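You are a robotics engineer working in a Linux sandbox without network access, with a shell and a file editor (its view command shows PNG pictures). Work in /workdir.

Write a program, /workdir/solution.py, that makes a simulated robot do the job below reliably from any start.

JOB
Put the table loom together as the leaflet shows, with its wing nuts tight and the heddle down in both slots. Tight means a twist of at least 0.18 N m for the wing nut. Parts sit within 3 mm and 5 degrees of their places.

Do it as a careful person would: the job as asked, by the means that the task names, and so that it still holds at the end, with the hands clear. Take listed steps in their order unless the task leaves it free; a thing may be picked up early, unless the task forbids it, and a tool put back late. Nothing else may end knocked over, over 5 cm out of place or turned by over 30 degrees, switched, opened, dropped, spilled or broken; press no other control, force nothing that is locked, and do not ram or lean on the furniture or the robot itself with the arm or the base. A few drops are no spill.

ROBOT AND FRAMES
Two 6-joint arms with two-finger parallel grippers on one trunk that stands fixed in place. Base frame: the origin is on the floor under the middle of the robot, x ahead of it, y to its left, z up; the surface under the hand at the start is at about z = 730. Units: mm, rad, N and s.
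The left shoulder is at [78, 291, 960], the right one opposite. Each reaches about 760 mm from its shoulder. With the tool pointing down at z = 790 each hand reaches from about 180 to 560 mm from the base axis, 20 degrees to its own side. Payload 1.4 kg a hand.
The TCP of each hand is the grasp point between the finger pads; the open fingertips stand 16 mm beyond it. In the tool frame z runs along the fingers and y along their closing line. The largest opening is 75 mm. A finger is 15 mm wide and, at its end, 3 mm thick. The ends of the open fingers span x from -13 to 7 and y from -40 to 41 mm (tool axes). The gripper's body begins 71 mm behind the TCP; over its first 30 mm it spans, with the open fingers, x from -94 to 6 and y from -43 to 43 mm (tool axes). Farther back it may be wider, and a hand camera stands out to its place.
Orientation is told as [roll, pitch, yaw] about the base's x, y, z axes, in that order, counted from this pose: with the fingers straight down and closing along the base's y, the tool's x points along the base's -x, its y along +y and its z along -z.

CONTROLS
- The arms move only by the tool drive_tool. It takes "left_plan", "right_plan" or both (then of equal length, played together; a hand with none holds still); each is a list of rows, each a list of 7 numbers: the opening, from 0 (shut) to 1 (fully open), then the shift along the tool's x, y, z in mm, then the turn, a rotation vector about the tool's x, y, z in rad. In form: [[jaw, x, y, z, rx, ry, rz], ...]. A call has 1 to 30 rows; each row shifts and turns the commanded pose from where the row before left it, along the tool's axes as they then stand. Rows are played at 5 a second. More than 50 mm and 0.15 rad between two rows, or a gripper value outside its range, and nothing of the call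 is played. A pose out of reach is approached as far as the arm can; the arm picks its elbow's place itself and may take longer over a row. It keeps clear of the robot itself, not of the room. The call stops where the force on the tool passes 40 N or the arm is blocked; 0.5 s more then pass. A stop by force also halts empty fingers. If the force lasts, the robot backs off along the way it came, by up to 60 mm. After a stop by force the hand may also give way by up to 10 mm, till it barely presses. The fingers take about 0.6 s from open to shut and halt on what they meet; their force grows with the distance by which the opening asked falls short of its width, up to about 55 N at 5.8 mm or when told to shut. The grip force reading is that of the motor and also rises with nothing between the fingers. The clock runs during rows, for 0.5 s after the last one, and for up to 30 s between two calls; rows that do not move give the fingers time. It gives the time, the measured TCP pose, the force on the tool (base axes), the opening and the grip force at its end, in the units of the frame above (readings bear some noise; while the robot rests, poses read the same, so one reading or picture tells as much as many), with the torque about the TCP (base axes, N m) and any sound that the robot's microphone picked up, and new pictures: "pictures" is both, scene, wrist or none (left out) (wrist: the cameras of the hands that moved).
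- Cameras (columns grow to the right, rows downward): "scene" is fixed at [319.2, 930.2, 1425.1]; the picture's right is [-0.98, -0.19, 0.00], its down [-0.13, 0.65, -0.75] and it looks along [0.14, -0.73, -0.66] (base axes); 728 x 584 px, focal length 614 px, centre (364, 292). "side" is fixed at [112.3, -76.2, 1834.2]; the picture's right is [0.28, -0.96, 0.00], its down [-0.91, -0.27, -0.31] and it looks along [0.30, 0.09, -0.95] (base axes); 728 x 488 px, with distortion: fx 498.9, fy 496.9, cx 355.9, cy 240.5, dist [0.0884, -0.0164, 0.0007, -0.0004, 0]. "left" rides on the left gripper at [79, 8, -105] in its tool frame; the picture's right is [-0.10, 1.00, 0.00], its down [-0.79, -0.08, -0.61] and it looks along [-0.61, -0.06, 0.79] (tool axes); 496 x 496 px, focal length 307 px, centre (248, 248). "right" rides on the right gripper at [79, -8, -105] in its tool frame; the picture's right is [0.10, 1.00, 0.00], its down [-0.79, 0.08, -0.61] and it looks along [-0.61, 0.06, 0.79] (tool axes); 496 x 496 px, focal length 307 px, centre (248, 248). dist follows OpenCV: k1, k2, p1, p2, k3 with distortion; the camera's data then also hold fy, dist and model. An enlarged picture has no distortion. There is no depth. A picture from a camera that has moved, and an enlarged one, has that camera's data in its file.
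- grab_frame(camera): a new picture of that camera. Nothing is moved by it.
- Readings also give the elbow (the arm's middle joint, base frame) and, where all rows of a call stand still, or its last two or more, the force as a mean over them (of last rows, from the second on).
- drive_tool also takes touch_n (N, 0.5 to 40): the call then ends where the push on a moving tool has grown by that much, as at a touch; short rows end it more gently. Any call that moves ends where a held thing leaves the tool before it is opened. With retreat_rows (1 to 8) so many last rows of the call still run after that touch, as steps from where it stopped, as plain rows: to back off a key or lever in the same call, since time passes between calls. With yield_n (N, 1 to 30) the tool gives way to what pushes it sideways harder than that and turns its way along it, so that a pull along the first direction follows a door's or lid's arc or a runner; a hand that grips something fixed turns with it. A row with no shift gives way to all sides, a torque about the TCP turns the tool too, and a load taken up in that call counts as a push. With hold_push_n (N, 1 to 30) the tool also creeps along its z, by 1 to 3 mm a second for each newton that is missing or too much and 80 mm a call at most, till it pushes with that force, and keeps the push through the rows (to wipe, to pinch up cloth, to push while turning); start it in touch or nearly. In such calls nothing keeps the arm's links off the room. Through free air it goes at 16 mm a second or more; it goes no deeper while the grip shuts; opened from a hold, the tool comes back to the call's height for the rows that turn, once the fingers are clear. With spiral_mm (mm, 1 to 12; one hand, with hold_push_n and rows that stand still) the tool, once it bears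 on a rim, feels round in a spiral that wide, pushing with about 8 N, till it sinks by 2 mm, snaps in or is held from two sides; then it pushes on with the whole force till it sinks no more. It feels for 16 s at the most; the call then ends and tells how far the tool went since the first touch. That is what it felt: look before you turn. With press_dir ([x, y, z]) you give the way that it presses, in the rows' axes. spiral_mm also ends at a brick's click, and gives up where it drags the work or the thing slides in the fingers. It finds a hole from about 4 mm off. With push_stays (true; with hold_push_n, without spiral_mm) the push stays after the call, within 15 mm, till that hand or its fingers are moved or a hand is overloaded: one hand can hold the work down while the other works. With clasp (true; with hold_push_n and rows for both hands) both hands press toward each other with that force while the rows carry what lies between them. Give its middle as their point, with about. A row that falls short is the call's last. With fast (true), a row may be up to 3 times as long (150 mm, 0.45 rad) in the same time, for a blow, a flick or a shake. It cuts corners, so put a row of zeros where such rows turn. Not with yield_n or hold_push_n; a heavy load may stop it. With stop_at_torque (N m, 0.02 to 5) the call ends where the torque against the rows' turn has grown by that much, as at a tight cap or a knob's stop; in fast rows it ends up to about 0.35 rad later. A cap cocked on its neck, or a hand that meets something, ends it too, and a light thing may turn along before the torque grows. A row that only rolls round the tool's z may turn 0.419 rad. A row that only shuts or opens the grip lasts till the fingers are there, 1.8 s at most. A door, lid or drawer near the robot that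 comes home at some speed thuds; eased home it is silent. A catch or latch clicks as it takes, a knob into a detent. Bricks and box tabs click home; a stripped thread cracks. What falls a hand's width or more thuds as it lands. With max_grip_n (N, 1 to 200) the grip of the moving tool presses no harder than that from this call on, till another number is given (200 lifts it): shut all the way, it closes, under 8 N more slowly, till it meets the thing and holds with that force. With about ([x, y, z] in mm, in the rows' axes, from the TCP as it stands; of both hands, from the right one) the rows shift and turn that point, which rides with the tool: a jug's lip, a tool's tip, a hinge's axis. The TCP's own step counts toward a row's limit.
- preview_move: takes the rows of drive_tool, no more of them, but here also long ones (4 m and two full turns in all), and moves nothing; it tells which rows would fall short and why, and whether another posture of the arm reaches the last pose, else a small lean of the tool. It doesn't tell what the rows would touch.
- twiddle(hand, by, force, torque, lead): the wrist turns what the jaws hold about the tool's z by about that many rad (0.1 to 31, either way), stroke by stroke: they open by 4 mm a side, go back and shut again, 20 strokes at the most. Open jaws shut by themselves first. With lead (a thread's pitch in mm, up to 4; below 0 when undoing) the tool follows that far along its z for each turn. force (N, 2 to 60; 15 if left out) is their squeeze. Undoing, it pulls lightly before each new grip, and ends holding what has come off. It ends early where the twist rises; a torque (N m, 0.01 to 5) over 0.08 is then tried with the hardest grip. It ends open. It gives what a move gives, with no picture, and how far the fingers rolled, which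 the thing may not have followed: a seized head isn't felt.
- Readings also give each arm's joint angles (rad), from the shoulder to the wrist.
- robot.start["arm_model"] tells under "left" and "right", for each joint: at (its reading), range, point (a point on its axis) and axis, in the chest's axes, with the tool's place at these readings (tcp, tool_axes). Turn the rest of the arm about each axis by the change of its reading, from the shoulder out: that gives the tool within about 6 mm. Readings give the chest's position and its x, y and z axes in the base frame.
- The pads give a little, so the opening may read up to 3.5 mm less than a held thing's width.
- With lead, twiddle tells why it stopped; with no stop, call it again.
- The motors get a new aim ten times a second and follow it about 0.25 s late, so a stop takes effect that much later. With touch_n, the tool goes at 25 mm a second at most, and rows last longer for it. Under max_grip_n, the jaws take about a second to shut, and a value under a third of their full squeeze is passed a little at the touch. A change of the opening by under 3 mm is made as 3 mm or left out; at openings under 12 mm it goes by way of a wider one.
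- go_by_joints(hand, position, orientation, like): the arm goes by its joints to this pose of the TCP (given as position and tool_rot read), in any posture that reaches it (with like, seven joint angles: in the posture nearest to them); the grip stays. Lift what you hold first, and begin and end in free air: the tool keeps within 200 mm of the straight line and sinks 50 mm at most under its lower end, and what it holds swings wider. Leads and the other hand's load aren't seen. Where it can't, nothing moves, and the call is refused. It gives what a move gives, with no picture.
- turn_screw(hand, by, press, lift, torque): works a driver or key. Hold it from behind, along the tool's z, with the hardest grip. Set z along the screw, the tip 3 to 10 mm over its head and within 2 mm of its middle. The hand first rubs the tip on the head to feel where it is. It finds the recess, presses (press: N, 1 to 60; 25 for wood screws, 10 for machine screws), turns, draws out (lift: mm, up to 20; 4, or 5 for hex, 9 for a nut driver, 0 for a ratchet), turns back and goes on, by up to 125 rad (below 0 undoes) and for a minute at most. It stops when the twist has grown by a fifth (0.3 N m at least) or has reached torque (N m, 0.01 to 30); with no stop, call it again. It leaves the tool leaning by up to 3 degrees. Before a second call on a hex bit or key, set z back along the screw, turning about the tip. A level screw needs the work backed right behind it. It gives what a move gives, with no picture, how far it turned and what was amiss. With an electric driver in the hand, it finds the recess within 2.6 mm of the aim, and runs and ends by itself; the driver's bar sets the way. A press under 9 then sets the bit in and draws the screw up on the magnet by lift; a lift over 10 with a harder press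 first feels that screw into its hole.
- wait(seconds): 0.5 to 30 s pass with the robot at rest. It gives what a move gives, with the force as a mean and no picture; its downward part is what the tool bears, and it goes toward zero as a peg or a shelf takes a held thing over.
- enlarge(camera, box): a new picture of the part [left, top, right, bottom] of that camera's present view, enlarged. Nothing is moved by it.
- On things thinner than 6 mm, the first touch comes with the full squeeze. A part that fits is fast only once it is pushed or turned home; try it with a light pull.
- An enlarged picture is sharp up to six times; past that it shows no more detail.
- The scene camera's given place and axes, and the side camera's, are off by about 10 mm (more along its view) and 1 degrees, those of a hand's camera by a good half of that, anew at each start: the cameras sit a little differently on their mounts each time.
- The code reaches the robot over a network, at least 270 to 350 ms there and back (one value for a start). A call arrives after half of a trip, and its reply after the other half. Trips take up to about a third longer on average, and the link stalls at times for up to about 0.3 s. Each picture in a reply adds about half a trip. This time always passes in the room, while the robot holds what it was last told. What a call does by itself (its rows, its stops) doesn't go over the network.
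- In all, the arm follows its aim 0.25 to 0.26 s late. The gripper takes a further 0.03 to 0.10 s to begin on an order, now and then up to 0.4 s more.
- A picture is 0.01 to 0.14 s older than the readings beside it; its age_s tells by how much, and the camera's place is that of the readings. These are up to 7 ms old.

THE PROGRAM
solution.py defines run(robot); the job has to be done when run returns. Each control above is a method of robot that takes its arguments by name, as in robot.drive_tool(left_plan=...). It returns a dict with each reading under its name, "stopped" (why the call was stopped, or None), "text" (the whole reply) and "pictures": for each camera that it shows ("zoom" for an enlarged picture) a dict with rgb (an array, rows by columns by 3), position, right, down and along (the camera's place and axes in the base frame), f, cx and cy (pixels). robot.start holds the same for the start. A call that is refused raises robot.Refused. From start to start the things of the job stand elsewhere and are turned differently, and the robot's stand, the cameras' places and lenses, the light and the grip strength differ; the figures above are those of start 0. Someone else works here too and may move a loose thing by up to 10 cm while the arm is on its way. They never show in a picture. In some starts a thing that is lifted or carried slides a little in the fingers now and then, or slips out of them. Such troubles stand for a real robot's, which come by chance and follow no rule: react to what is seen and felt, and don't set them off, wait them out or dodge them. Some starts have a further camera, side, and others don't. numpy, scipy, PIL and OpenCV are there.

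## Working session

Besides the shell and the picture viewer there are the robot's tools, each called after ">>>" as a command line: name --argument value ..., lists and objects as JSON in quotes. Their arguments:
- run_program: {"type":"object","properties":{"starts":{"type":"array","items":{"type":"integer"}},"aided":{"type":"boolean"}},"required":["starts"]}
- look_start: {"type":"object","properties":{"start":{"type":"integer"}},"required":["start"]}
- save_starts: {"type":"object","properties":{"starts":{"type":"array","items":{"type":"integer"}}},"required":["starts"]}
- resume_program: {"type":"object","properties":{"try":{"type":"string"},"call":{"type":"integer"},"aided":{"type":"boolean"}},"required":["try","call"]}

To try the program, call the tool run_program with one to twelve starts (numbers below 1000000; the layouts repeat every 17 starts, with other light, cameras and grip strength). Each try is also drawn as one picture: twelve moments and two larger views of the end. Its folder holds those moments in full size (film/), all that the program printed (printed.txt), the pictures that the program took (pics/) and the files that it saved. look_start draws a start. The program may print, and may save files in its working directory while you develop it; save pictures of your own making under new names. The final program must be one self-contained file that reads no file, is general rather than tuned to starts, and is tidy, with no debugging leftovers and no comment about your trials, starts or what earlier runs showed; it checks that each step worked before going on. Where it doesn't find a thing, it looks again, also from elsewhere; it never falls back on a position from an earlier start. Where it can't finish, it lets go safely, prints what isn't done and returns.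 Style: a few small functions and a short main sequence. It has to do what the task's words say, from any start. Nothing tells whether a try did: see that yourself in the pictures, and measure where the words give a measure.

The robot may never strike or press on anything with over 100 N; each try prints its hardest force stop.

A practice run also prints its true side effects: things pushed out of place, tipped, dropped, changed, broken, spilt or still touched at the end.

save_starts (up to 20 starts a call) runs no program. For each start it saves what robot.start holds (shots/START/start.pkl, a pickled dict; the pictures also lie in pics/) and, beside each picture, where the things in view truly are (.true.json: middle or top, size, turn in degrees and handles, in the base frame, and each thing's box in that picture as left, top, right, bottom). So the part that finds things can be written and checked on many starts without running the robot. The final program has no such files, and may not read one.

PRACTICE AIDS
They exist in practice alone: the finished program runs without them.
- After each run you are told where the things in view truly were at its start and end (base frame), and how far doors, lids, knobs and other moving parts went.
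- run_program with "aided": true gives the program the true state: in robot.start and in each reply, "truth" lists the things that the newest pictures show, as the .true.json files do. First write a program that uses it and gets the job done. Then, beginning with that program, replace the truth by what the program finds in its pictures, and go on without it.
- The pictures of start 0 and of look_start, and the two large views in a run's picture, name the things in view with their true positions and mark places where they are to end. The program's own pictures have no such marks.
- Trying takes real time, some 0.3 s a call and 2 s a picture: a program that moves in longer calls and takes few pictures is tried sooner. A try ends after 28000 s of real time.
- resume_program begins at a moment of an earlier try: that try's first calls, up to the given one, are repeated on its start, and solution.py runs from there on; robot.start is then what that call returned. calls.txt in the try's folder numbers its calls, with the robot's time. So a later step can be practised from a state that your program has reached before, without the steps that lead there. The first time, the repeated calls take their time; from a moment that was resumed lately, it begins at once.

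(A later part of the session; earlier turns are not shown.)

>>> run_program --starts '[1700,1717,1734]' --aided true

```text
start 1700: the program ran to its end; ended at 205 s after 74 calls; force stops 0; side effects: none; picture: runs/043_start1700/film.png
truly, at the start (base frame, mm): loom bed middle [427.0, 194.0, 770.0], turned -96.0 degrees; frame riser middle [474.0, 21.0, 737.0], turned 82.0 degrees; frame riser middle [318.0, -149.0, 737.0], turned 143.0 degrees; frame riser middle [478.0, -78.0, 737.0], turned -104.0 degrees; frame riser middle [400.0, -36.0, 737.0], turned -21.0 degrees; side rail middle [574.0, 489.0, 746.0], turned -81.0 degrees; side rail middle [569.0, 577.0, 746.0], turned -104.0 degrees; warp beam middle [563.0, 369.0, 741.0], turned -1.0 degrees; warp beam middle [482.0, 424.0, 741.0], turned 4.0 degrees; heddle block middle [411.0, 13.0, 751.0], turned 89.0 degrees; heddle block middle [531.0, -130.0, 751.0], turned -89.0 degrees; rigid heddle middle [634.0, 206.0, 772.0], turned -67.0 degrees; wound shuttle middle [383.0, -288.0, 739.0], turned -173.0 degrees; wing nut middle [619.0, 37.0, 739.0], turned 157.0 degrees; wing nut middle [755.0, -104.0, 739.0], turned 136.0 degrees; wing nut middle [385.0, -177.0, 739.0], turned -39.0 degrees
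truly, at the end (base frame, mm): loom bed middle [427.0, 194.0, 770.0], turned -96.0 degrees; frame riser middle [474.0, 21.0, 737.0], turned 82.0 degrees; frame riser middle [318.0, -149.0, 737.0], turned 143.0 degrees; frame riser middle [478.0, -78.0, 737.0], turned -104.0 degrees; frame riser middle [400.0, -36.0, 737.0], turned -21.0 degrees; side rail middle [574.0, 489.0, 746.0], turned -81.0 degrees; side rail middle [569.0, 577.0, 746.0], turned -104.0 degrees; warp beam middle [563.0, 369.0, 741.0], turned -1.0 degrees; warp beam middle [482.0, 424.0, 741.0], turned 4.0 degrees; heddle block middle [411.0, 13.0, 751.0], turned 89.0 degrees; heddle block middle [531.0, -130.0, 751.0], turned -89.0 degrees; rigid heddle middle [634.0, 206.0, 772.0], turned -67.0 degrees; wound shuttle middle [383.0, -288.0, 739.0], turned -173.0 degrees; wing nut middle [619.0, 37.0, 739.0], turned 157.0 degrees; wing nut middle [343.0, 44.0, 739.0], turned 178.0 degrees; wing nut middle [385.0, -177.0, 739.0], turned -39.0 degrees

start 1717: the program ran to its end; ended at 209 s after 75 calls; force stops 0; side effects: none; picture: runs/043_start1717/film.png
truly, at the start (base frame, mm): loom bed middle [427.0, 194.0, 770.0], turned -96.0 degrees; frame riser middle [474.0, 21.0, 737.0], turned 82.0 degrees; frame riser middle [318.0, -149.0, 737.0], turned 143.0 degrees; frame riser middle [478.0, -78.0, 737.0], turned -104.0 degrees; frame riser middle [400.0, -36.0, 737.0], turned -21.0 degrees; side rail middle [574.0, 489.0, 746.0], turned -81.0 degrees; side rail middle [569.0, 577.0, 746.0], turned -104.0 degrees; warp beam middle [563.0, 369.0, 741.0], turned -1.0 degrees; warp beam middle [482.0, 424.0, 741.0], turned 4.0 degrees; heddle block middle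 [411.0, 13.0, 751.0], turned 89.0 degrees; heddle block middle [531.0, -130.0, 751.0], turned -89.0 degrees; rigid heddle middle [634.0, 206.0, 772.0], turned -67.0 degrees; wound shuttle middle [383.0, -288.0, 739.0], turned -173.0 degrees; wing nut middle [619.0, 37.0, 739.0], turned 157.0 degrees; wing nut middle [755.0, -104.0, 739.0], turned 136.0 degrees; wing nut middle [385.0, -177.0, 739.0], turned -39.0 degrees
truly, at the end (base frame, mm): loom bed middle [427.0, 194.0, 770.0], turned -96.0 degrees; frame riser middle [474.0, 21.0, 737.0], turned 82.0 degrees; frame riser middle [318.0, -149.0, 737.0], turned 143.0 degrees; frame riser middle [478.0, -78.0, 737.0], turned -104.0 degrees; frame riser middle [400.0, -36.0, 737.0], turned -21.0 degrees; side rail middle [574.0, 489.0, 746.0], turned -81.0 degrees; side rail middle [569.0, 577.0, 746.0], turned -104.0 degrees; warp beam middle [563.0, 369.0, 741.0], turned -1.0 degrees; warp beam middle [482.0, 424.0, 741.0], turned 4.0 degrees; heddle block middle [411.0, 13.0, 751.0], turned 89.0 degrees; heddle block middle [531.0, -130.0, 751.0], turned -89.0 degrees; rigid heddle middle [634.0, 206.0, 772.0], turned -67.0 degrees; wound shuttle middle [383.0, -288.0, 739.0], turned -173.0 degrees; wing nut middle [619.0, 37.0, 739.0], turned 157.0 degrees; wing nut middle [343.0, 40.0, 739.0], turned 180.0 degrees; wing nut middle [385.0, -177.0, 739.0], turned -39.0 degrees

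start 1734: the program ran to its end; ended at 204 s after 75 calls; force stops 0; side effects: none; picture: runs/043_start1734/film.png
truly, at the start (base frame, mm): loom bed middle [427.0, 194.0, 770.0], turned -96.0 degrees; frame riser middle [474.0, 21.0, 737.0], turned 82.0 degrees; frame riser middle [318.0, -149.0, 737.0], turned 143.0 degrees; frame riser middle [478.0, -78.0, 737.0], turned -104.0 degrees; frame riser middle [400.0, -36.0, 737.0], turned -21.0 degrees; side rail middle [574.0, 489.0, 746.0], turned -81.0 degrees; side rail middle [568.0, 578.0, 746.0], turned -103.0 degrees; warp beam middle [563.0, 369.0, 741.0], turned -1.0 degrees; warp beam middle [482.0, 424.0, 741.0], turned 4.0 degrees; heddle block middle [411.0, 13.0, 751.0], turned 89.0 degrees; heddle block middle [531.0, -130.0, 751.0], turned -89.0 degrees; rigid heddle middle [634.0, 206.0, 772.0], turned -67.0 degrees; wound shuttle middle [383.0, -288.0, 739.0], turned -173.0 degrees; wing nut middle [619.0, 37.0, 739.0], turned 157.0 degrees; wing nut middle [755.0, -104.0, 739.0], turned 136.0 degrees; wing nut middle [385.0, -177.0, 739.0], turned -39.0 degrees
truly, at the end (base frame, mm): loom bed middle [427.0, 194.0, 770.0], turned -96.0 degrees; frame riser middle [474.0, 21.0, 737.0], turned 82.0 degrees; frame riser middle [318.0, -149.0, 737.0], turned 143.0 degrees; frame riser middle [478.0, -78.0, 737.0], turned -104.0 degrees; frame riser middle [400.0, -36.0, 737.0], turned -21.0 degrees; side rail middle [574.0, 489.0, 746.0], turned -81.0 degrees; side rail middle [568.0, 578.0, 746.0], turned -103.0 degrees; warp beam middle [563.0, 369.0, 741.0], turned -1.0 degrees; warp beam middle [482.0, 424.0, 741.0], turned 4.0 degrees; heddle block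 middle [411.0, 13.0, 751.0], turned 89.0 degrees; heddle block middle [531.0, -130.0, 751.0], turned -89.0 degrees; rigid heddle middle [634.0, 206.0, 772.0], turned -67.0 degrees; wound shuttle middle [383.0, -288.0, 739.0], turned -173.0 degrees; wing nut middle [619.0, 37.0, 739.0], turned 157.0 degrees; wing nut middle [346.0, 43.0, 739.0], turned -180.0 degrees; wing nut middle [385.0, -177.0, 739.0], turned -39.0 degrees
```

```bash
cd /workdir; cat runs/043_start1700/notes.txt | cut -c1-220 | tail -25; cat src/a_base.py src/a_debug.py src/b_shape.py src/b_tparts.py
```

```text
found shuttle [ 390. -289.  730.] 0.43
found block [416.  17. 730.] 0.41
found riser [482. -74. 730.] 0.38
found riser [ 323. -147.  730.] 0.37
found block [ 538. -132.  730.] 0.35
found nut [ 699. -202.  730.] 0.34
spare heddle [517. 574. 738.] 0.29
found nut [ 391. -175.  730.] 0.25
found nut [630.  40. 730.] 0.25
found nut [ 762. -104.  730.] 0.24
spare heddle [ 255. -420.  738.] 0.22
PLAN nut right [ 762. -104.] [340.  40. 730.] 4.12 4.14 call 50 t 7194.56
inspect nut [ -4.73  -4.71 -12.82] -4.81 0.68 0.59
  show 1
inspect nut [-1.16 -1.65  0.96] -2.99 0.66 0.52
  show 2
at grasp [-1.83  0.61 -0.14] [-0.05  0.5  -0.97] F [-9.8, -3.0, 2.5]
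gripped 7.8 8.89
lifted 7.8
   held 0.49 [ 2.79 -1.06 -1.23  0.69  2.19 -8.46] 7.8
down [ 8.19  7.23  7.53  2.34 -2.15 -0.2 ] F [-3.2, -2.4, 6.6]
inspect nut [-3.09  3.68  0.4 ] 6.49 0.16 0.13
  show 3
TROUBLE the nut is not where it should be call 73 bed[427, 194, 770] -96/0; riser[474, 21, 737] 82/0; riser[318, -149, 737] 143/0; riser[478, -78, 737] -104/0; riser[400, -36, 737] -21/0; rail[574, 489, 746] -81/0; rail[
END bed[427, 194, 770] -96/0; riser[474, 21, 737] 82/0; riser[318, -149, 737] 143/0; riser[478, -78, 737] -104/0; riser[400, -36, 737] -21/0; rail[574, 489, 746] -81/0; rail[569, 577, 746] -104/0; beam[563, 369, 741] -1/
"""Puts the table loom together.

Both hand cameras find the parts by colour and measure them by fitting their outlines.
Views of the bed calibrate the arms. Each part is then picked, lined up by sight, put
in its place and checked. Units: mm, rad, N. A pose is a 4 x 4 matrix in the base frame.
"""
from contextlib import suppress
from functools import cache
from itertools import islice, product

import cv2
import numpy as np
from scipy.optimize import least_squares, linear_sum_assignment
from scipy.spatial import ConvexHull
from scipy.spatial.transform import Rotation

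TABLE = 730.0
PI = np.pi
DOWN = np.diag([-1.0, 1.0, -1.0])


class Trouble(Exception):
    """A step did not work out."""


# ---------------------------------------------------------------- poses

def rot(v):
    return cv2.Rodrigues(np.asarray(v, float))[0]


def rotvec(T):
    return Rotation.from_matrix(T[:3, :3]).as_rotvec()


def frame(p=(0, 0, 0), R=np.eye(3)):
    T = np.eye(4)
    T[:3, :3], T[:3, 3] = R, p
    return T


def shift(x=0.0, y=0.0, z=0.0, yaw=0.0):
    return frame((x, y, z), rot((0, 0, yaw)))


def inv(T):
    return frame(-T[:3, :3].T @ T[:3, 3], T[:3, :3].T)


def apply(T, p):
    return np.asarray(p, float) @ T[:3, :3].T + T[:3, 3]


def twist(d):
    return frame(d[:3], rot(d[3:]))


def untwist(T):
    return np.r_[T[:3, 3], rotvec(T)]


def wrap(angle, period=2 * PI):
    return (angle + period / 2) % period - period / 2


def yaw_of(T):
    return np.arctan2(T[1, 0], T[0, 0])


def norm(v):
    return np.linalg.norm(v, axis=-1)


def tool_pose(p, yaw, tilt=0.0):
    """Fingers down, the camera looking toward yaw; tilt swings the fingers that way too."""
    return frame(p, rot((0, 0, yaw)) @ rot((0, -tilt, 0)) @ DOWN)


def camera_pose(picture):
    axes = np.array([picture["right"], picture["down"], picture["along"]]).T
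    return frame(picture["position"], Rotation.from_matrix(axes).as_matrix())


def between(A, B, t):
    return frame(A[:3, 3] + t * (B[:3, 3] - A[:3, 3]), A[:3, :3] @ rot(t * rotvec(inv(A) @ B)))


import pickle, time  #dbg
np.set_printoptions(precision=2, suppress=True, linewidth=200)  #dbg
NOTES = []; QS = []  #dbg
def note(*a):  #dbg
    NOTES.append(' '.join(str(np.round(x, 2)) if isinstance(x, (float, np.floating)) else str(x) for x in a))  #dbg
    open('notes.txt', 'a').write(NOTES[-1] + '\n')  #dbg
DEG = np.array([1, 1, 1, 57.3, 57.3, 57.3]); SHOWN = [0]; SNAPS = [0]; GRASP = [np.eye(4)]  #dbg
def show(view, items, others=(), scale=1):  #dbg
    img = view.rgb.copy()  #dbg
    for k, (shape, T) in enumerate(items):  #dbg
        i, w = outline(view, shape, T, [*(o for o in others if o[0] is not shape), *hand_of(view, shape)])  #dbg
        for u in view.project(apply(T, shape.points[i])): cv2.circle(img, tuple(np.rint(u * 8).astype(int)), 4, [(0, 255, 0), (255, 0, 255), (0, 255, 255)][k % 3], -1, cv2.LINE_AA, 3)  #dbg
    SHOWN[0] += 1; cv2.imwrite(f'show_{SHOWN[0]:03d}.jpg', img[..., ::-1], [1, 93]); note('  show', SHOWN[0])  #dbg
# ---------------------------------------------------------------- shapes

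def box(x, y, z):
    return np.array(list(product(x, y, z)), float)


def prism(outline, axis, span):
    return np.array([np.insert(np.array(p, float), axis, s) for p in outline for s in span])


def lathe(profile, at=(0, 0), sides=16):
    angles = np.arange(sides) * 2 * PI / sides
    return np.array([(at[0] + r * np.cos(a), at[1] + r * np.sin(a), z) for r, z in profile for a in angles])


def slab(x, y, z, radius):
    """A box about the z axis whose upper and lower edges are rounded."""
    insets = radius * (1 - np.cos(np.arange(4) * PI / 6))
    return np.vstack([box((a - x, x - a), (a - y, y - a), (z[0] + b, z[1] - b)) for a, b in zip(insets, insets[::-1])])


def peg(at, top, radius=2.95):
    return lathe([(radius, 2), (radius, top - 2.5), (0.65 * radius, top)], at, 12)


def solid_edges(corners, step):
    """Face planes of a convex solid and points on its edges: place, direction, two normals, weight."""
    hull, rows = ConvexHull(corners), []
    normals = hull.equations[:, :3]
    for i, (triangle, neighbours) in enumerate(zip(hull.simplices, hull.neighbors)):
        for k, j in enumerate(neighbours):
            if j > i and normals[i] @ normals[j] < 0.9999:
                a, b = corners[np.delete(triangle, k)]
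                length = norm(b - a)
                count = max(1, round(length / step))
                rows += [np.r_[a + (b - a) * (t + 0.5) / count, (b - a) / length, normals[i], normals[j],
                               min(1, length / step)] for t in range(count)]
    return np.unique(hull.equations.round(4), axis=0), np.array(rows)


class Shape:
    """A union of convex solids. Holes add a rim to look for; plain solids only hide and collide."""

    def __init__(self, solids, holes=(), plain=(), step=3.0):
        self.solids, self.makeup = [*solids, *plain], (solids, holes, plain)
        self.planes, edges = zip(*(solid_edges(s, step) for s in self.solids))
        self.skin = np.vstack([e[:, :3] for e in edges])
        self.radius = norm(self.skin).max()
        rows = [self.uncovered(e, k) for k, e in enumerate(edges[:len(solids)])]
        angles = np.arange(16) * PI / 8
        c, s, o = np.cos(angles), np.sin(angles), np.zeros(16)
        rows += [np.c_[x + r * c, y + r * s, z + o, -s, c, o, o, o, o + 1, o, o, o - 1, o + 1] for x, y, z, r in holes]
        self.points, self.along, self.left, self.right, weight = np.split(np.vstack(rows), [3, 6, 9, 12], axis=1)
        self.weight, self.sharp = weight[:, 0], (self.left * self.right).sum(1) < 0.8

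    def uncovered(self, e, own):
        for P in self.planes[:own] + self.planes[own + 1:]:
            depth = e[:, :3] @ P[:, :3].T + P[:, 3]
            parallel = np.maximum(e[:, 6:9] @ P[:, :3].T, e[:, 9:12] @ P[:, :3].T) > 0.9
            flush = ((np.abs(depth) < 0.02) & parallel).any(1)
            e = e[depth.max(1) > np.where(flush, 0.02, -0.02)]
        return e

    def hides(self, eye, points, margin=0.0):
        ray = points - eye
        hit, end = np.zeros(len(points), bool), 1 - 1 / norm(ray)
        for P in self.planes:
            rate = ray @ P[:, :3].T
            t = (margin - P[:, :3] @ eye - P[:, 3]) / np.where(np.abs(rate) < 1e-9, 1e-9, rate)
            enter, leave = np.where(rate < 0, t, 0).max(1), np.where(rate >= 0, t, np.inf).min(1)
            hit |= enter < np.minimum(leave - 1e-3, end)
        return hit

    def distance(self, points, far=30.0):
        """Least distance of the points from this shape, at most far; negative inside."""
        best = far
        for corners, P in zip(self.solids, self.planes):
            near = points[((points > corners.min(0) - best) & (points < corners.max(0) + best)).all(1)]
            if len(near):
                best = min(best, (near @ P[:, :3].T + P[:, 3]).max(1).min())
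        return best


def joined(items):
    """One shape made of several, each at its pose."""
    solids, holes, plain = [], [], []
    for shape, T in items:
        solids += [apply(T, s) for s in shape.makeup[0]]
        holes += [(*apply(T, h[:3]), h[3]) for h in shape.makeup[1]]
        plain += [apply(T, s) for s in shape.makeup[2]]
    return Shape(solids, holes, plain, step=4)


def clearance(a, A, b, B):
    D = inv(A) @ B
    if norm(D[:3, 3]) > a.radius + b.radius + 30:
        return 30.0
    return min(a.distance(apply(D, b.skin)), b.distance(apply(inv(D), a.skin)))


SIDES = (-1, 1)
STAND = 8.0
BOLTS = [(105 * a, 85 * b) for a in SIDES for b in SIDES]
WINGS = [prism([(5 * a, 0.9), (11.9 * a, 3.2), (16.5 * a, 11.1), (15.4 * a, 18), (10.6 * a, 18), (5.5 * a, 9.5)],
               1, (-1.66, 1.66)) for a in SIDES]
SHAPES = {
    "bed": Shape([slab(129.85, 109.75, (1.3, 20), 2.7), *(peg(at, 79.5) for at in BOLTS),
                  *(peg((66 * a, -39), 33.5, 2.2) for a in SIDES), prism([(0, -109), (8, -97), (-8, -97)], 2, (19, 20.1))],
                 [(*at, z, 3) for at in BOLTS for z in (20.2, 65.75)], step=4),
    "bed top": Shape([box((-129.2, 129.2), (-109.2, 109.2), (18.5, 19))], step=4),
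    "shuttle": Shape([box((-62.3, 62.3), (-13, 13), (0, 16)), box((-37, 37), (-14, 14), (0, 17)),
                      *(prism([(58 * a, 3.6 * b), (58 * a, 13 * b), (66 * a, 13 * b), (77.5 * a, 9.2 * b), (77.5 * a, 5 * b)],
                              2, (0, 16)) for a in SIDES for b in SIDES)], step=2.5),
    "riser": Shape([lathe([(11.5, 0), (12, 0.5), (12, 13.5), (11.5, 14)], sides=32)], [(0, 0, 13.8, 3.7)], step=2),
    "rail": Shape([box((-99.8, 99.8), (-11.9, 11.9), (0, 17.8)), *(peg((16 * a, 0), 32) for a in SIDES)],
                  [(85 * a, 0, 17.8, 3.55) for a in SIDES]),
    "beam": Shape([box((-120, 120), (-13, 13), (0, 16))], [(105 * a, 0, 16, 3.55) for a in SIDES],
                  [box((-66, 66), (-2.8, 2.8), (15, 22.5))]),
    "nut": Shape([lathe([(7.5, 0), (6.6, 9.8)], sides=24), *WINGS], [(0, 0, 9.8, 3.3)], step=1.2),
    "wing": Shape(WINGS[:1], step=1.2),
    "block": Shape([box((-25, 25), (-11, 11), (0, 28)),
                    *(prism([(4.6 * a, 27), (25 * a, 27), (25 * a, 28), (20 * a, 42), (7 * a, 42), (4.6 * a, 39)],
                            1, (-11, 11)) for a in SIDES)], step=2),
    "heddle": Shape([box((-116, 116), (-3.8, 3.8), (51, 68)), box((-81, 81), (-3, 3), (0, 9.5)),
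                     *(box((80.5 * a, 88.7 * a), (-3, 3), (0, 52)) for a in SIDES)],
                    plain=[box((-81, 81), (-1, 1), (1, 52))]),
    "stand": Shape([slab(79.5, 24.5, (0, 8), 3)], plain=[box((-70, 70), (-17, 17), (7, 26))]),
}
SHAPES["loom"] = SHAPES["bed top"]
SHAPES["heddle on stand"] = joined([(SHAPES["heddle"], np.eye(4)), (SHAPES["stand"], shift(z=-STAND))])


@cache
def hand_shape(gap, with_camera=False):
    """The gripper in its tool frame: two fingers, their racks and the body."""
    tip = [(5.8, 0, 14.7), (5.5, 2.9, 14.7), (-4.9, 0, 14.7), (-4.9, 2.9, 14.7), (-17.3, 0, 0.9)]
    waist = [(6.9, 0.4, -12.9), (6.4, 7.4, -12.9), (-27.8, 0.4, -12.9), (-23.8, 5.9, -12.9)]
    root = [(9.2, 1.5, -46.1), (7.3, 20.4, -46.1), (-53.8, 1.5, -46.1), (-45.8, 16.3, -46.1)]
    heel = [(10, 1.5, -58), (8, 23, -58), (-60, 1.5, -58), (-60, 23, -58)]
    parts = [[np.array([(x, s * (gap / 2 + y), z) for x, y, z in part]) for s in SIDES]
             for part in (tip + waist, waist + root, root + heel)]
    wide = max(45, gap / 2 + 30)
    body = [box((-94, 8), (-wide, wide), (-101, -57)), box((-80, -8), (-36, 36), (-200, -100))]
    camera = [prism([(91, -101), (72, -116), (105, -119), (86, -134)], 1, (-22, 22)), box((-9, 85), (-14, 14), (-134, -118))]
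    return Shape(parts[0] + parts[1], plain=parts[2] + body + camera * with_camera, step=2.5)


def hand_of(view, shape):
    hand = hand_shape(round(view.gap))
    return [] if shape is hand else [(hand, view.tool, 1.0)]
```

```bash
cd /workdir; cat src/c_vision.py src/d_chain.py src/e_arm.py
```

```text
# ---------------------------------------------------------------- fitting outlines

COLOURS = {  # mean and spread of redness, yellowness and brightness
    "table": ((0, 0, -0.2), (0.02, 0.025, 0.25)),
    "black": ((-0.01, -0.025, -1.3), (0.025, 0.03, 0.27)),
    "floor": ((0.02, 0.18, -0.7), (0.025, 0.06, 0.3)),
    "pale": ((0.12, 0.23, -0.1), (0.03, 0.05, 0.28)),
    "wood": ((0.23, 0.36, -0.35), (0.035, 0.05, 0.28)),
    "red": ((0.44, 0.3, -0.55), (0.055, 0.07, 0.3)),
    "brown": ((0.23, 0.15, -1.05), (0.055, 0.055, 0.27)),
    "brass": ((0.21, 0.67, -0.5), (0.05, 0.16, 0.3)),
    "teal": ((-0.45, -0.06, -0.65), (0.11, 0.04, 0.3)),
}


class View:
    """A picture from a hand camera, with the joint angles and finger gap it was taken at."""

    def __init__(self, arm, picture):
        self.arm, self.q, self.gap = arm, arm.q, arm.gap
        self.rgb, self.f = picture["rgb"], picture["f"]
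        self.centre = np.array([picture["cx"], picture["cy"]]) - 0.5
        self.size = np.array(self.rgb.shape[1::-1])
        image = np.log(cv2.GaussianBlur(self.rgb.astype(np.float32), (0, 0), 0.9) + 150)
        image += 2 * (image - image.mean(2, keepdims=True))  # colour counts for more than shade
        gx, gy = (cv2.Sobel(image, cv2.CV_32F, dx, 1 - dx, scale=0.125) for dx in (1, 0))
        self.tensor = np.dstack([(gx * gx).mean(2), (gy * gy).mean(2), (gx * gy).mean(2)])
        self.shares = None
        SNAPS[0] += 1; self.n = SNAPS[0]  #dbg
        self.update()

    def update(self):
        self.tool = self.arm.pose(self.q)
        self.pose = self.tool @ self.arm.mount()

    def project(self, points):
        c = apply(inv(self.pose), points)
        return c[..., :2] / np.maximum(c[..., 2:], 1e-3) * self.f + self.centre

    def ridges(self, blur):
        """The picture's edges as blurred lines: per pixel, cosine and sine of twice their normal's angle."""
        xx, yy, xy = cv2.split(self.tensor)
        power, angle = cv2.cartToPolar(xx - yy, 2 * xy)
        step = np.dstack([np.cos(angle / 2), np.sin(angle / 2)])
        pixels = np.indices(power.shape, np.float32)[::-1].transpose(1, 2, 0)
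        crest = power >= np.maximum(*(cv2.remap(power, pixels + s * step, None, cv2.INTER_LINEAR) for s in SIDES))
        lines = np.dstack([xx - yy, 2 * xy]) * (crest / (power + 0.013 ** 2))[..., None]
        return cv2.GaussianBlur(lines.astype(np.float32), (0, 0), blur) * blur * 2.5

    def tint(self):
        """Per pixel: redness, yellowness and brightness, as logarithms and against the table's white."""
        image = np.log(cv2.GaussianBlur(self.rgb.astype(np.float32), (0, 0), 0.8) + 10) - self.arm.white
        red, yellow, bright = image[..., 0] - image[..., 1], image[..., 1] - image[..., 2], image.max(2)
        red = np.where(self.rgb[..., 0] > 245, np.maximum(red, np.minimum(0.55 * yellow, 0.15)), red)  # overexposed
        return np.dstack([red, yellow, bright - np.percentile(bright, 90)]).astype(np.float32)

    def share(self, colours):
        """Per pixel: the chance that it has one of these colours."""
        if self.shares is None:
            tint = self.tint()
            odds = {name: (1 + (((tint - np.float32(mean)) / np.float32(sd)) ** 2).sum(2) / 8) ** -6 / np.prod(sd)
                    for name, (mean, sd) in COLOURS.items()}
            total = sum(odds.values())
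            self.shares = {name: np.uint8(255 * o / total) for name, o in odds.items()}
            self.shares["edge"] = cv2.dilate(np.uint8(255 * (self.tensor[..., :2].sum(2) > 0.02 ** 2)), np.ones((5, 5)))
        return sum(self.shares[name] for name in colours.split()) / np.float32(255)

    def clear(self):
        """A coarse mask of the pixels that the gripper does not hide."""
        u = (np.stack(np.meshgrid(*[np.arange(64)] * 2), 2).reshape(-1, 2) + 0.5) * self.size / 64
        mount = self.arm.mount()
        far = apply(mount, np.c_[(u - self.centre) / self.f, np.ones(len(u))] * 300)
        hidden = hand_shape(round(self.gap)).hides(mount[:3, 3], far, 2.0)
        return cv2.resize(np.float32(~hidden).reshape(64, 64), self.size)


def outline(view, shape, T, others, rim_only=False):
    """Indices and weights of a shape's edge points that the view shows."""
    eye = apply(inv(T), view.pose[:3, 3])
    a, b = (((eye - shape.points) * n).sum(1) > 0 for n in (shape.left, shape.right))
    u = view.project(apply(T, shape.points))
    shown = (a != b) | (a & shape.sharp & (not rim_only))
    i = np.flatnonzero(shown & (u > 3).all(1) & (u < view.size - 4).all(1))
    i = i[~shape.hides(eye, shape.points[i])]
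    for other, X, margin in others:
        i = i[~other.hides(apply(inv(X), view.pose[:3, 3]), apply(inv(X) @ T, shape.points[i]), margin)]
    return i, (shape.weight * np.where(a != b, 1.0, 0.5))[i]


def linearise(view, shape, T, i, pivot):
    """Pixels and outward normals of edge points, and how they move with a twist about the pivot."""
    p = apply(T, shape.points[i])
    u = view.project(p)
    along = view.project(p + 0.1 * shape.along[i] @ T[:3, :3].T) - u
    out = view.project(p + 0.1 * (shape.left + shape.right)[i] @ T[:3, :3].T) - u
    n = along[:, ::-1] * (-1, 1) / (norm(along)[:, None] + 1e-12)
    n[(n * out).sum(1) < 0] *= -1
    local, steps = apply(inv(pivot), p), np.diag([1e-2] * 3 + [1e-4] * 3)
    return u, n, np.array([(view.project(apply(pivot @ twist(e), local)) - u) / e.sum() for e in steps])


def scan(image, u, n, s):
    return cv2.remap(image, (u[:, None] + s[:, None] * n[:, None]).astype(np.float32), None,
                     cv2.INTER_CUBIC, borderMode=cv2.BORDER_REPLICATE)


def find_edges(view, u, n, reach):
    """Offset and strength of the best edge across each point."""
    s = np.arange(-int(2.5 * reach) - 2, int(2.5 * reach) + 3)
    xx, yy, xy = scan(view.tensor, u, n, s).transpose(2, 0, 1)
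    power = xx * n[:, :1] ** 2 + yy * n[:, 1:] ** 2 + 2 * xy * n[:, :1] * n[:, 1:]
    g, across = np.sqrt(np.maximum([power, xx + yy - power], 0))
    a, b, c = g[:, :-2], g[:, 1:-1], g[:, 2:]
    offset = s[1:-1] + 0.5 * (a - c) / np.minimum(a - 2 * b + c, -1e-6)
    strength = np.maximum(b - across[:, 1:-1], 0) * ((b >= a) & (b > c))
    w = strength ** 2 / (strength ** 2 + 0.011 ** 2)
    best = np.arange(len(u)), (w * np.sqrt(strength) / (1 + (offset / reach) ** 2)).argmax(1)
    return np.where(w[best] > 0, offset[best], 0), w[best]


def find_border(share, u, n, reach):
    """Offset and strength of the place where a colour ends, going outward across each point."""
    width = max(2, int(reach / 3))
    s = np.arange(-int(2 * reach) - width, int(2 * reach) + width + 1)
    total = scan(share, u, n, s).cumsum(1)
    fall = (2 * total[:, width:-width] - total[:, :-2 * width] - total[:, 2 * width:]) / width
    offset = s[width:-width] + 0.5
    best = (fall / (1 + (offset / (2 * reach)) ** 2)).argmax(1)
    return offset[best], np.clip(fall[np.arange(len(u)), best], 0, 1)


def fit(views, shape, start, spread, pivot=None, others=(), reaches=(4, 3, 2, 1.5, 1.2, 1), colour=None, guess=None):
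    """Moves a shape onto its edges, or onto the border of its colour, in the views.

    spread says how far it may shift and turn about the pivot. Gives the pose, the share of
    the outline that was found, and the information matrix.
    """
    pivot, T = start if pivot is None else pivot, start if guess is None else guess
    for step, reach in enumerate(reaches):
        if step % 3 == 0:
            shown = [outline(v, shape, T, [*others, *hand_of(v, shape)], colour is not None) for v in views]
        H = np.diag(np.asarray(spread, float) ** -2)
        pull, found, total = -H @ untwist(inv(pivot) @ T @ inv(start) @ pivot), 0, 10
        for view, (i, weight) in zip(views, shown):
            if len(i):
                u, n, J = linearise(view, shape, T, i, pivot)
                J = (J * n).sum(2).T
                offset, w = find_border(view.share(colour), u, n, reach) if colour else find_edges(view, u, n, reach)
                w = w * weight / (1 + (offset / reach) ** 2) ** 2
                H, pull = H + (J.T * w) @ J / reach ** 2, pull + (J.T * w) @ offset / reach ** 2
                found, total = found + w.sum(), total + weight.sum()
        T = pivot @ twist(np.linalg.solve(H, pull)) @ inv(pivot) @ T
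    return T, found / total, H


def agreement(views, shape, T, moves, pivot, others, blur):
    """How much of a shape's outline lies on edges after each of these small twists about the pivot."""
    total = np.zeros(len(moves))
    for view in views:
        i, weight = outline(view, shape, T, [*others, *hand_of(view, shape)])
        if len(i):
            u, n, J = linearise(view, shape, T, i, pivot)
            lines = cv2.remap(view.ridges(blur), np.float32(u + np.tensordot(moves, J, 1)), None, cv2.INTER_LINEAR)
            total += np.maximum(lines[..., 0] * (n[:, 0] ** 2 - n[:, 1] ** 2) + lines[..., 1] * 2 * n[:, 0] * n[:, 1], 0) @ weight
    return total


def search(views, shape, start, spread, span, pivot=None, others=()):
    """Like fit, but first tries a grid of moves within the span. Gives the pose, its quality and a score."""
    pivot, steps = start if pivot is None else pivot, np.repeat((1, 1.3 / shape.radius), 3)
    moves = np.array(list(product(*(np.arange(-n, n + 1) for n in np.rint(span / steps))))) * steps
    scores = agreement(views, shape, start, moves, pivot, others, 2.0) - norm(moves / spread) ** 2 / 2
    fits = []
    for _ in range(5):
        best = moves[scores.argmax()]
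        scores[norm((moves - best)[:, :3]) < 2.9] = -np.inf
        T, quality, _ = fit(views, shape, start, spread, pivot, others, (3, 2.5, 2, 2, 1.5, 1.5),
                            guess=pivot @ twist(best) @ inv(pivot) @ start)
        odds = norm(untwist(inv(pivot) @ T @ inv(start) @ pivot) / spread) ** 2 / 2
        fits.append((T, quality, agreement(views, shape, T, np.zeros((1, 6)), pivot, others, 1.0)[0] - odds))
    return max(fits, key=lambda r: r[2])


# ---------------------------------------------------------------- arms

class Chain:
    """An arm's kinematics: base yaw, three pitch joints, wrist yaw and roll."""
    JOINTS = [0, 1, 3, 4, 5, 6]
    AXES = np.eye(3)[[2, 1, 1, 1, 0, 2]]
    ZERO = np.array([0, 0, 0, 0, PI / 2, 0])

    def __init__(self, start, side):
        model = start["arm_model"][side]
        chest = frame(start["chest position"], np.array(start["chest axes"]).T)
        self.low, self.high = np.array(model["range"])[self.JOINTS].T
        self.links, T = [], np.eye(4)
        sense = model["axis"][0][2]
        angles = (np.array(model["at"])[self.JOINTS] - self.ZERO) * (sense, 1, 1, 1, sense, sense)
        used = [(1, 1, 1), (1, 0, 1), (0, 0, 1), (1, 0, 1), (0, 0, 1), (0, 0, 0)]
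        for point, axis, angle, mask in zip(np.array(model["point"])[self.JOINTS], self.AXES, angles, used):
            self.links.append(apply(inv(T), point) * mask)
            T = T @ frame(self.links[-1], rot(axis * angle))
        self.tool = frame(apply(inv(T), model["tcp"]))
        self.chest, self.foot = chest, apply(chest, self.links[0])
        self.low[2] = self.straight()

    def frames(self, q):
        out = [self.chest]
        for link, axis, angle in zip(self.links, self.AXES, q - self.ZERO):
            out.append(out[-1] @ frame(link, rot(axis * angle)))
        return out[1:]

    def fk(self, q):
        return self.frames(q)[-1] @ self.tool

    def ik(self, X, least=0.0):
        """Joint angles for a pose; beyond the reach the elbow comes out with the least bend."""
        W = inv(self.chest) @ X @ inv(self.tool)
        x, y, z = W[:3, 3] - self.links[0]
        base = np.arctan2(y, x)
        R = rot((0, 0, -base)) @ W[:3, :3]
        pitch = np.arctan2(R[0, 2], R[2, 2]) % (2 * PI)
        r = np.hypot(x, y) - self.links[1][0] - self.links[4][2] * np.sin(pitch)
        z -= self.links[1][2] + self.links[4][2] * np.cos(pitch)
        upper, fore = norm(self.links[2]), norm(self.links[3])
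        bend = np.arccos(np.clip((r * r + z * z - upper ** 2 - fore ** 2) / (2 * upper * fore), -1, np.cos(least)))
        shoulder = np.arctan2(r, z) - np.arctan2(fore * np.sin(bend), upper + fore * np.cos(bend))
        elbow = bend + self.straight()
        return np.array([base, shoulder, elbow, pitch - shoulder - elbow,
                         PI / 2 - np.arcsin(R[1, 2]), np.arctan2(R[1, 0], R[1, 1])])

    def straight(self):
        return np.arctan2(-self.links[3][0], self.links[3][2])

    def slack(self, q):
        """How far the joints are from their limits and the elbow from straight."""
        return min((q - self.low).min(), (self.high - q).min(), (q[2] - self.straight() - 0.2) / 2)

    def levers(self, q):
        """The lever of the hand's weight about each joint, in units of 100 mm."""
        frames = self.frames(q)
        centre = apply(frames[-1], self.tool[:3, 3] * (0, 0, 0.4))
        arms = [(F[:3, :3] @ axis, centre - F[:3, 3]) for F, axis in zip(frames, self.AXES)]
        return np.array([a[1] * d[0] - a[0] * d[1] for a, d in arms]) / 100


class Arm:
    """An arm with its camera. Poses are true ones: the calibrated errors are allowed for."""
    FRICTION = np.array([3.5, 11, 8, 6, 3, 6]) * 1e-3
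    SPREAD = np.r_[[0.015] * 3, [0.05] * 3, [0.003] * 3, 13, 4, 4, 3, 3, 6, [0.007] * 3]
    GUARD = np.array([(x, y * s, z, r) for s in SIDES for x, y, z, r in  # balls that the robot keeps off itself
                      [(-6, 42, -7, 17), (-5, 46, -53, 25), (-83, 51, -56, 21), (-2, 46, -76, 25),
                       (110, 12, -118, 0), (-42, 0, -137, 47), (-33, 0, -192, 39)]])

    def __init__(self, robot, side):
        self.robot, self.side, self.chain = robot, side, Chain(robot.start, side)
        self.errors = np.zeros(18)  # joint offsets, flex of the pitch joints, foot, camera mount
        self.jaw = self.jaw_sent = 1.0
        self.lead, self.white = np.zeros(6), np.zeros(3)
        self.read(robot.start)
        self.optics = robot.start["pictures"][side]
        self.lens = inv(self.chain.fk(self.q)) @ camera_pose(self.optics)
        self.anchor()

    def read(self, reply):
        R = Rotation.from_euler("xyz", reply[self.side + "_tool_rot"]).as_matrix() @ DOWN
        self.q = self.chain.ik(frame(reply[self.side + "_position"], R))
        self.reply, self.gap = reply, reply[self.side + "_finger_gap"]

    def anchor(self):
        """Takes the present reading as the goal."""
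        self.goal, self.command = self.q, self.chain.fk(self.q)

    def trim(self):
        """After a move through free air: takes up most of the lasting error between command and reading."""
        reading = self.chain.fk(self.q + self.lead)
        self.command = between(self.command, reading, 0.6 * (norm(rotvec(inv(reading) @ self.command)) < 0.08))

    def slip(self, q):
        return self.errors[:6] + np.r_[0, self.errors[6:9], 0, 0] * self.chain.levers(q)

    def pose(self, q=None):
        q = self.q if q is None else q
        return frame(self.errors[9:12]) @ self.chain.fk(q + self.slip(q))

    def mount(self):
        return self.lens @ twist(self.errors[12:])

    def joints(self, X):
        q = self.chain.ik(frame(-self.errors[9:12]) @ X, 0.13)
        return q - self.slip(q)

    def slack(self, X):
        """How far a pose is from the limits of the joints and of the reach."""
        q = self.chain.ik(frame(-self.errors[9:12]) @ X)
        return min(self.chain.slack(q - self.errors[:6]), self.chain.slack(q))

    def limits(self):
        """The joints' ranges as they are read. The stops lie at the true angles."""
        return self.chain.low - np.minimum(self.errors[:6], 0), self.chain.high - np.maximum(self.errors[:6], 0)

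    def leeway(self, X):
        """How far the robot reckons the hand to be from its shelf and from this arm's foot."""
        if X[0, 3] > 400:
            return 100.0
        c = apply(self.chain.fk(self.joints(X)), self.GUARD[:, :3])
        gaps = np.array([(c[:, 0] - 156, c[:, 2] - 863), (norm(c[:, :2] - self.chain.foot[:2]) - 60, c[:, 2] - 1025)])
        return (np.hypot(*np.maximum(gaps, 0).swapaxes(0, 1)) + np.minimum(gaps.max(1), 0) - self.GUARD[:, 3]).min()

    def row(self, q):
        moving = np.abs(q - self.goal) > 4e-4
        self.lead = np.where(moving, np.sign(q - self.goal) * self.FRICTION, self.lead)
        last, self.command, self.goal = self.command, self.chain.fk(q + self.lead), q
        return [float(v) for v in (self.jaw, *untwist(inv(last) @ self.command))]

    def follow(self, path, rest=1, swing=0.105, **options):
        """Sets the fingers, then drives through joint goals, leading each joint by its friction. True if not stopped."""
        rows = [[float(self.jaw)] + [0.0] * 6] if self.jaw != self.jaw_sent else []
        self.jaw_sent = self.jaw
        low, high = self.limits()
        for q in np.clip([*path, *[path[-1]] * rest], low + 0.03, high - 0.03):
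            start, step = self.goal, inv(self.chain.fk(self.goal)) @ self.chain.fk(q)
            way = 300 * abs(q[0] - start[0]) + norm(step[:3, 3])
            count = int(max(way / 320, np.abs(q - start).max(), norm(rotvec(step))) / swing) + 1
            rows += [self.row(start + (q - start) * (i + 1) / count) for i in range(count)]
        return all(self.drive(rows[i:i + 30], **options) for i in range(0, len(rows), 30))

    def drive(self, rows, **options):
        try:
            self.read(self.robot.drive_tool(**{self.side + "_plan": rows}, **options))
        except self.robot.Refused as refusal:
            self.anchor()
            raise Trouble(f"a move was refused ({refusal})") from refusal
        if self.reply["stopped"] or "out of reach" in self.reply["text"]:
            note("HALT", self.reply["stopped"], [l for l in self.reply["text"].split("\n") if "reach" in l])  #dbg
            self.anchor()
            return False
        return True

    def straight(self, start, end, step=10.0):
        count = int(max(norm(end[:3, 3] - start[:3, 3]) / step, norm(rotvec(inv(start) @ end)) / 0.1)) + 1
        return [self.joints(between(start, end, (i + 1) / count)) for i in range(count)]

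    def move(self, X, step=10.0, **options):
        """Goes to a pose along a straight line, step mm in a row."""
        return self.follow(self.straight(self.pose(self.goal), X, step), **options)

    def miss(self):
        """The way from where the tool is to its goal."""
        return (self.pose(self.goal) - self.pose())[:3, 3]

    def grip(self, width, force=200):
        self.jaw = float(np.clip(width / 75, 0, 1))
        self.follow([self.goal], rest=2, max_grip_n=force)

    def snap(self, box=None):
        if box is None:
            picture = self.robot.grab_frame(camera=self.side)["pictures"][self.side]
        else:
            picture = self.robot.enlarge(camera=self.side, box=[int(v) for v in box])["pictures"]["zoom"]
        self.q = self.chain.ik(camera_pose(picture) @ inv(self.lens))
        return picture
```

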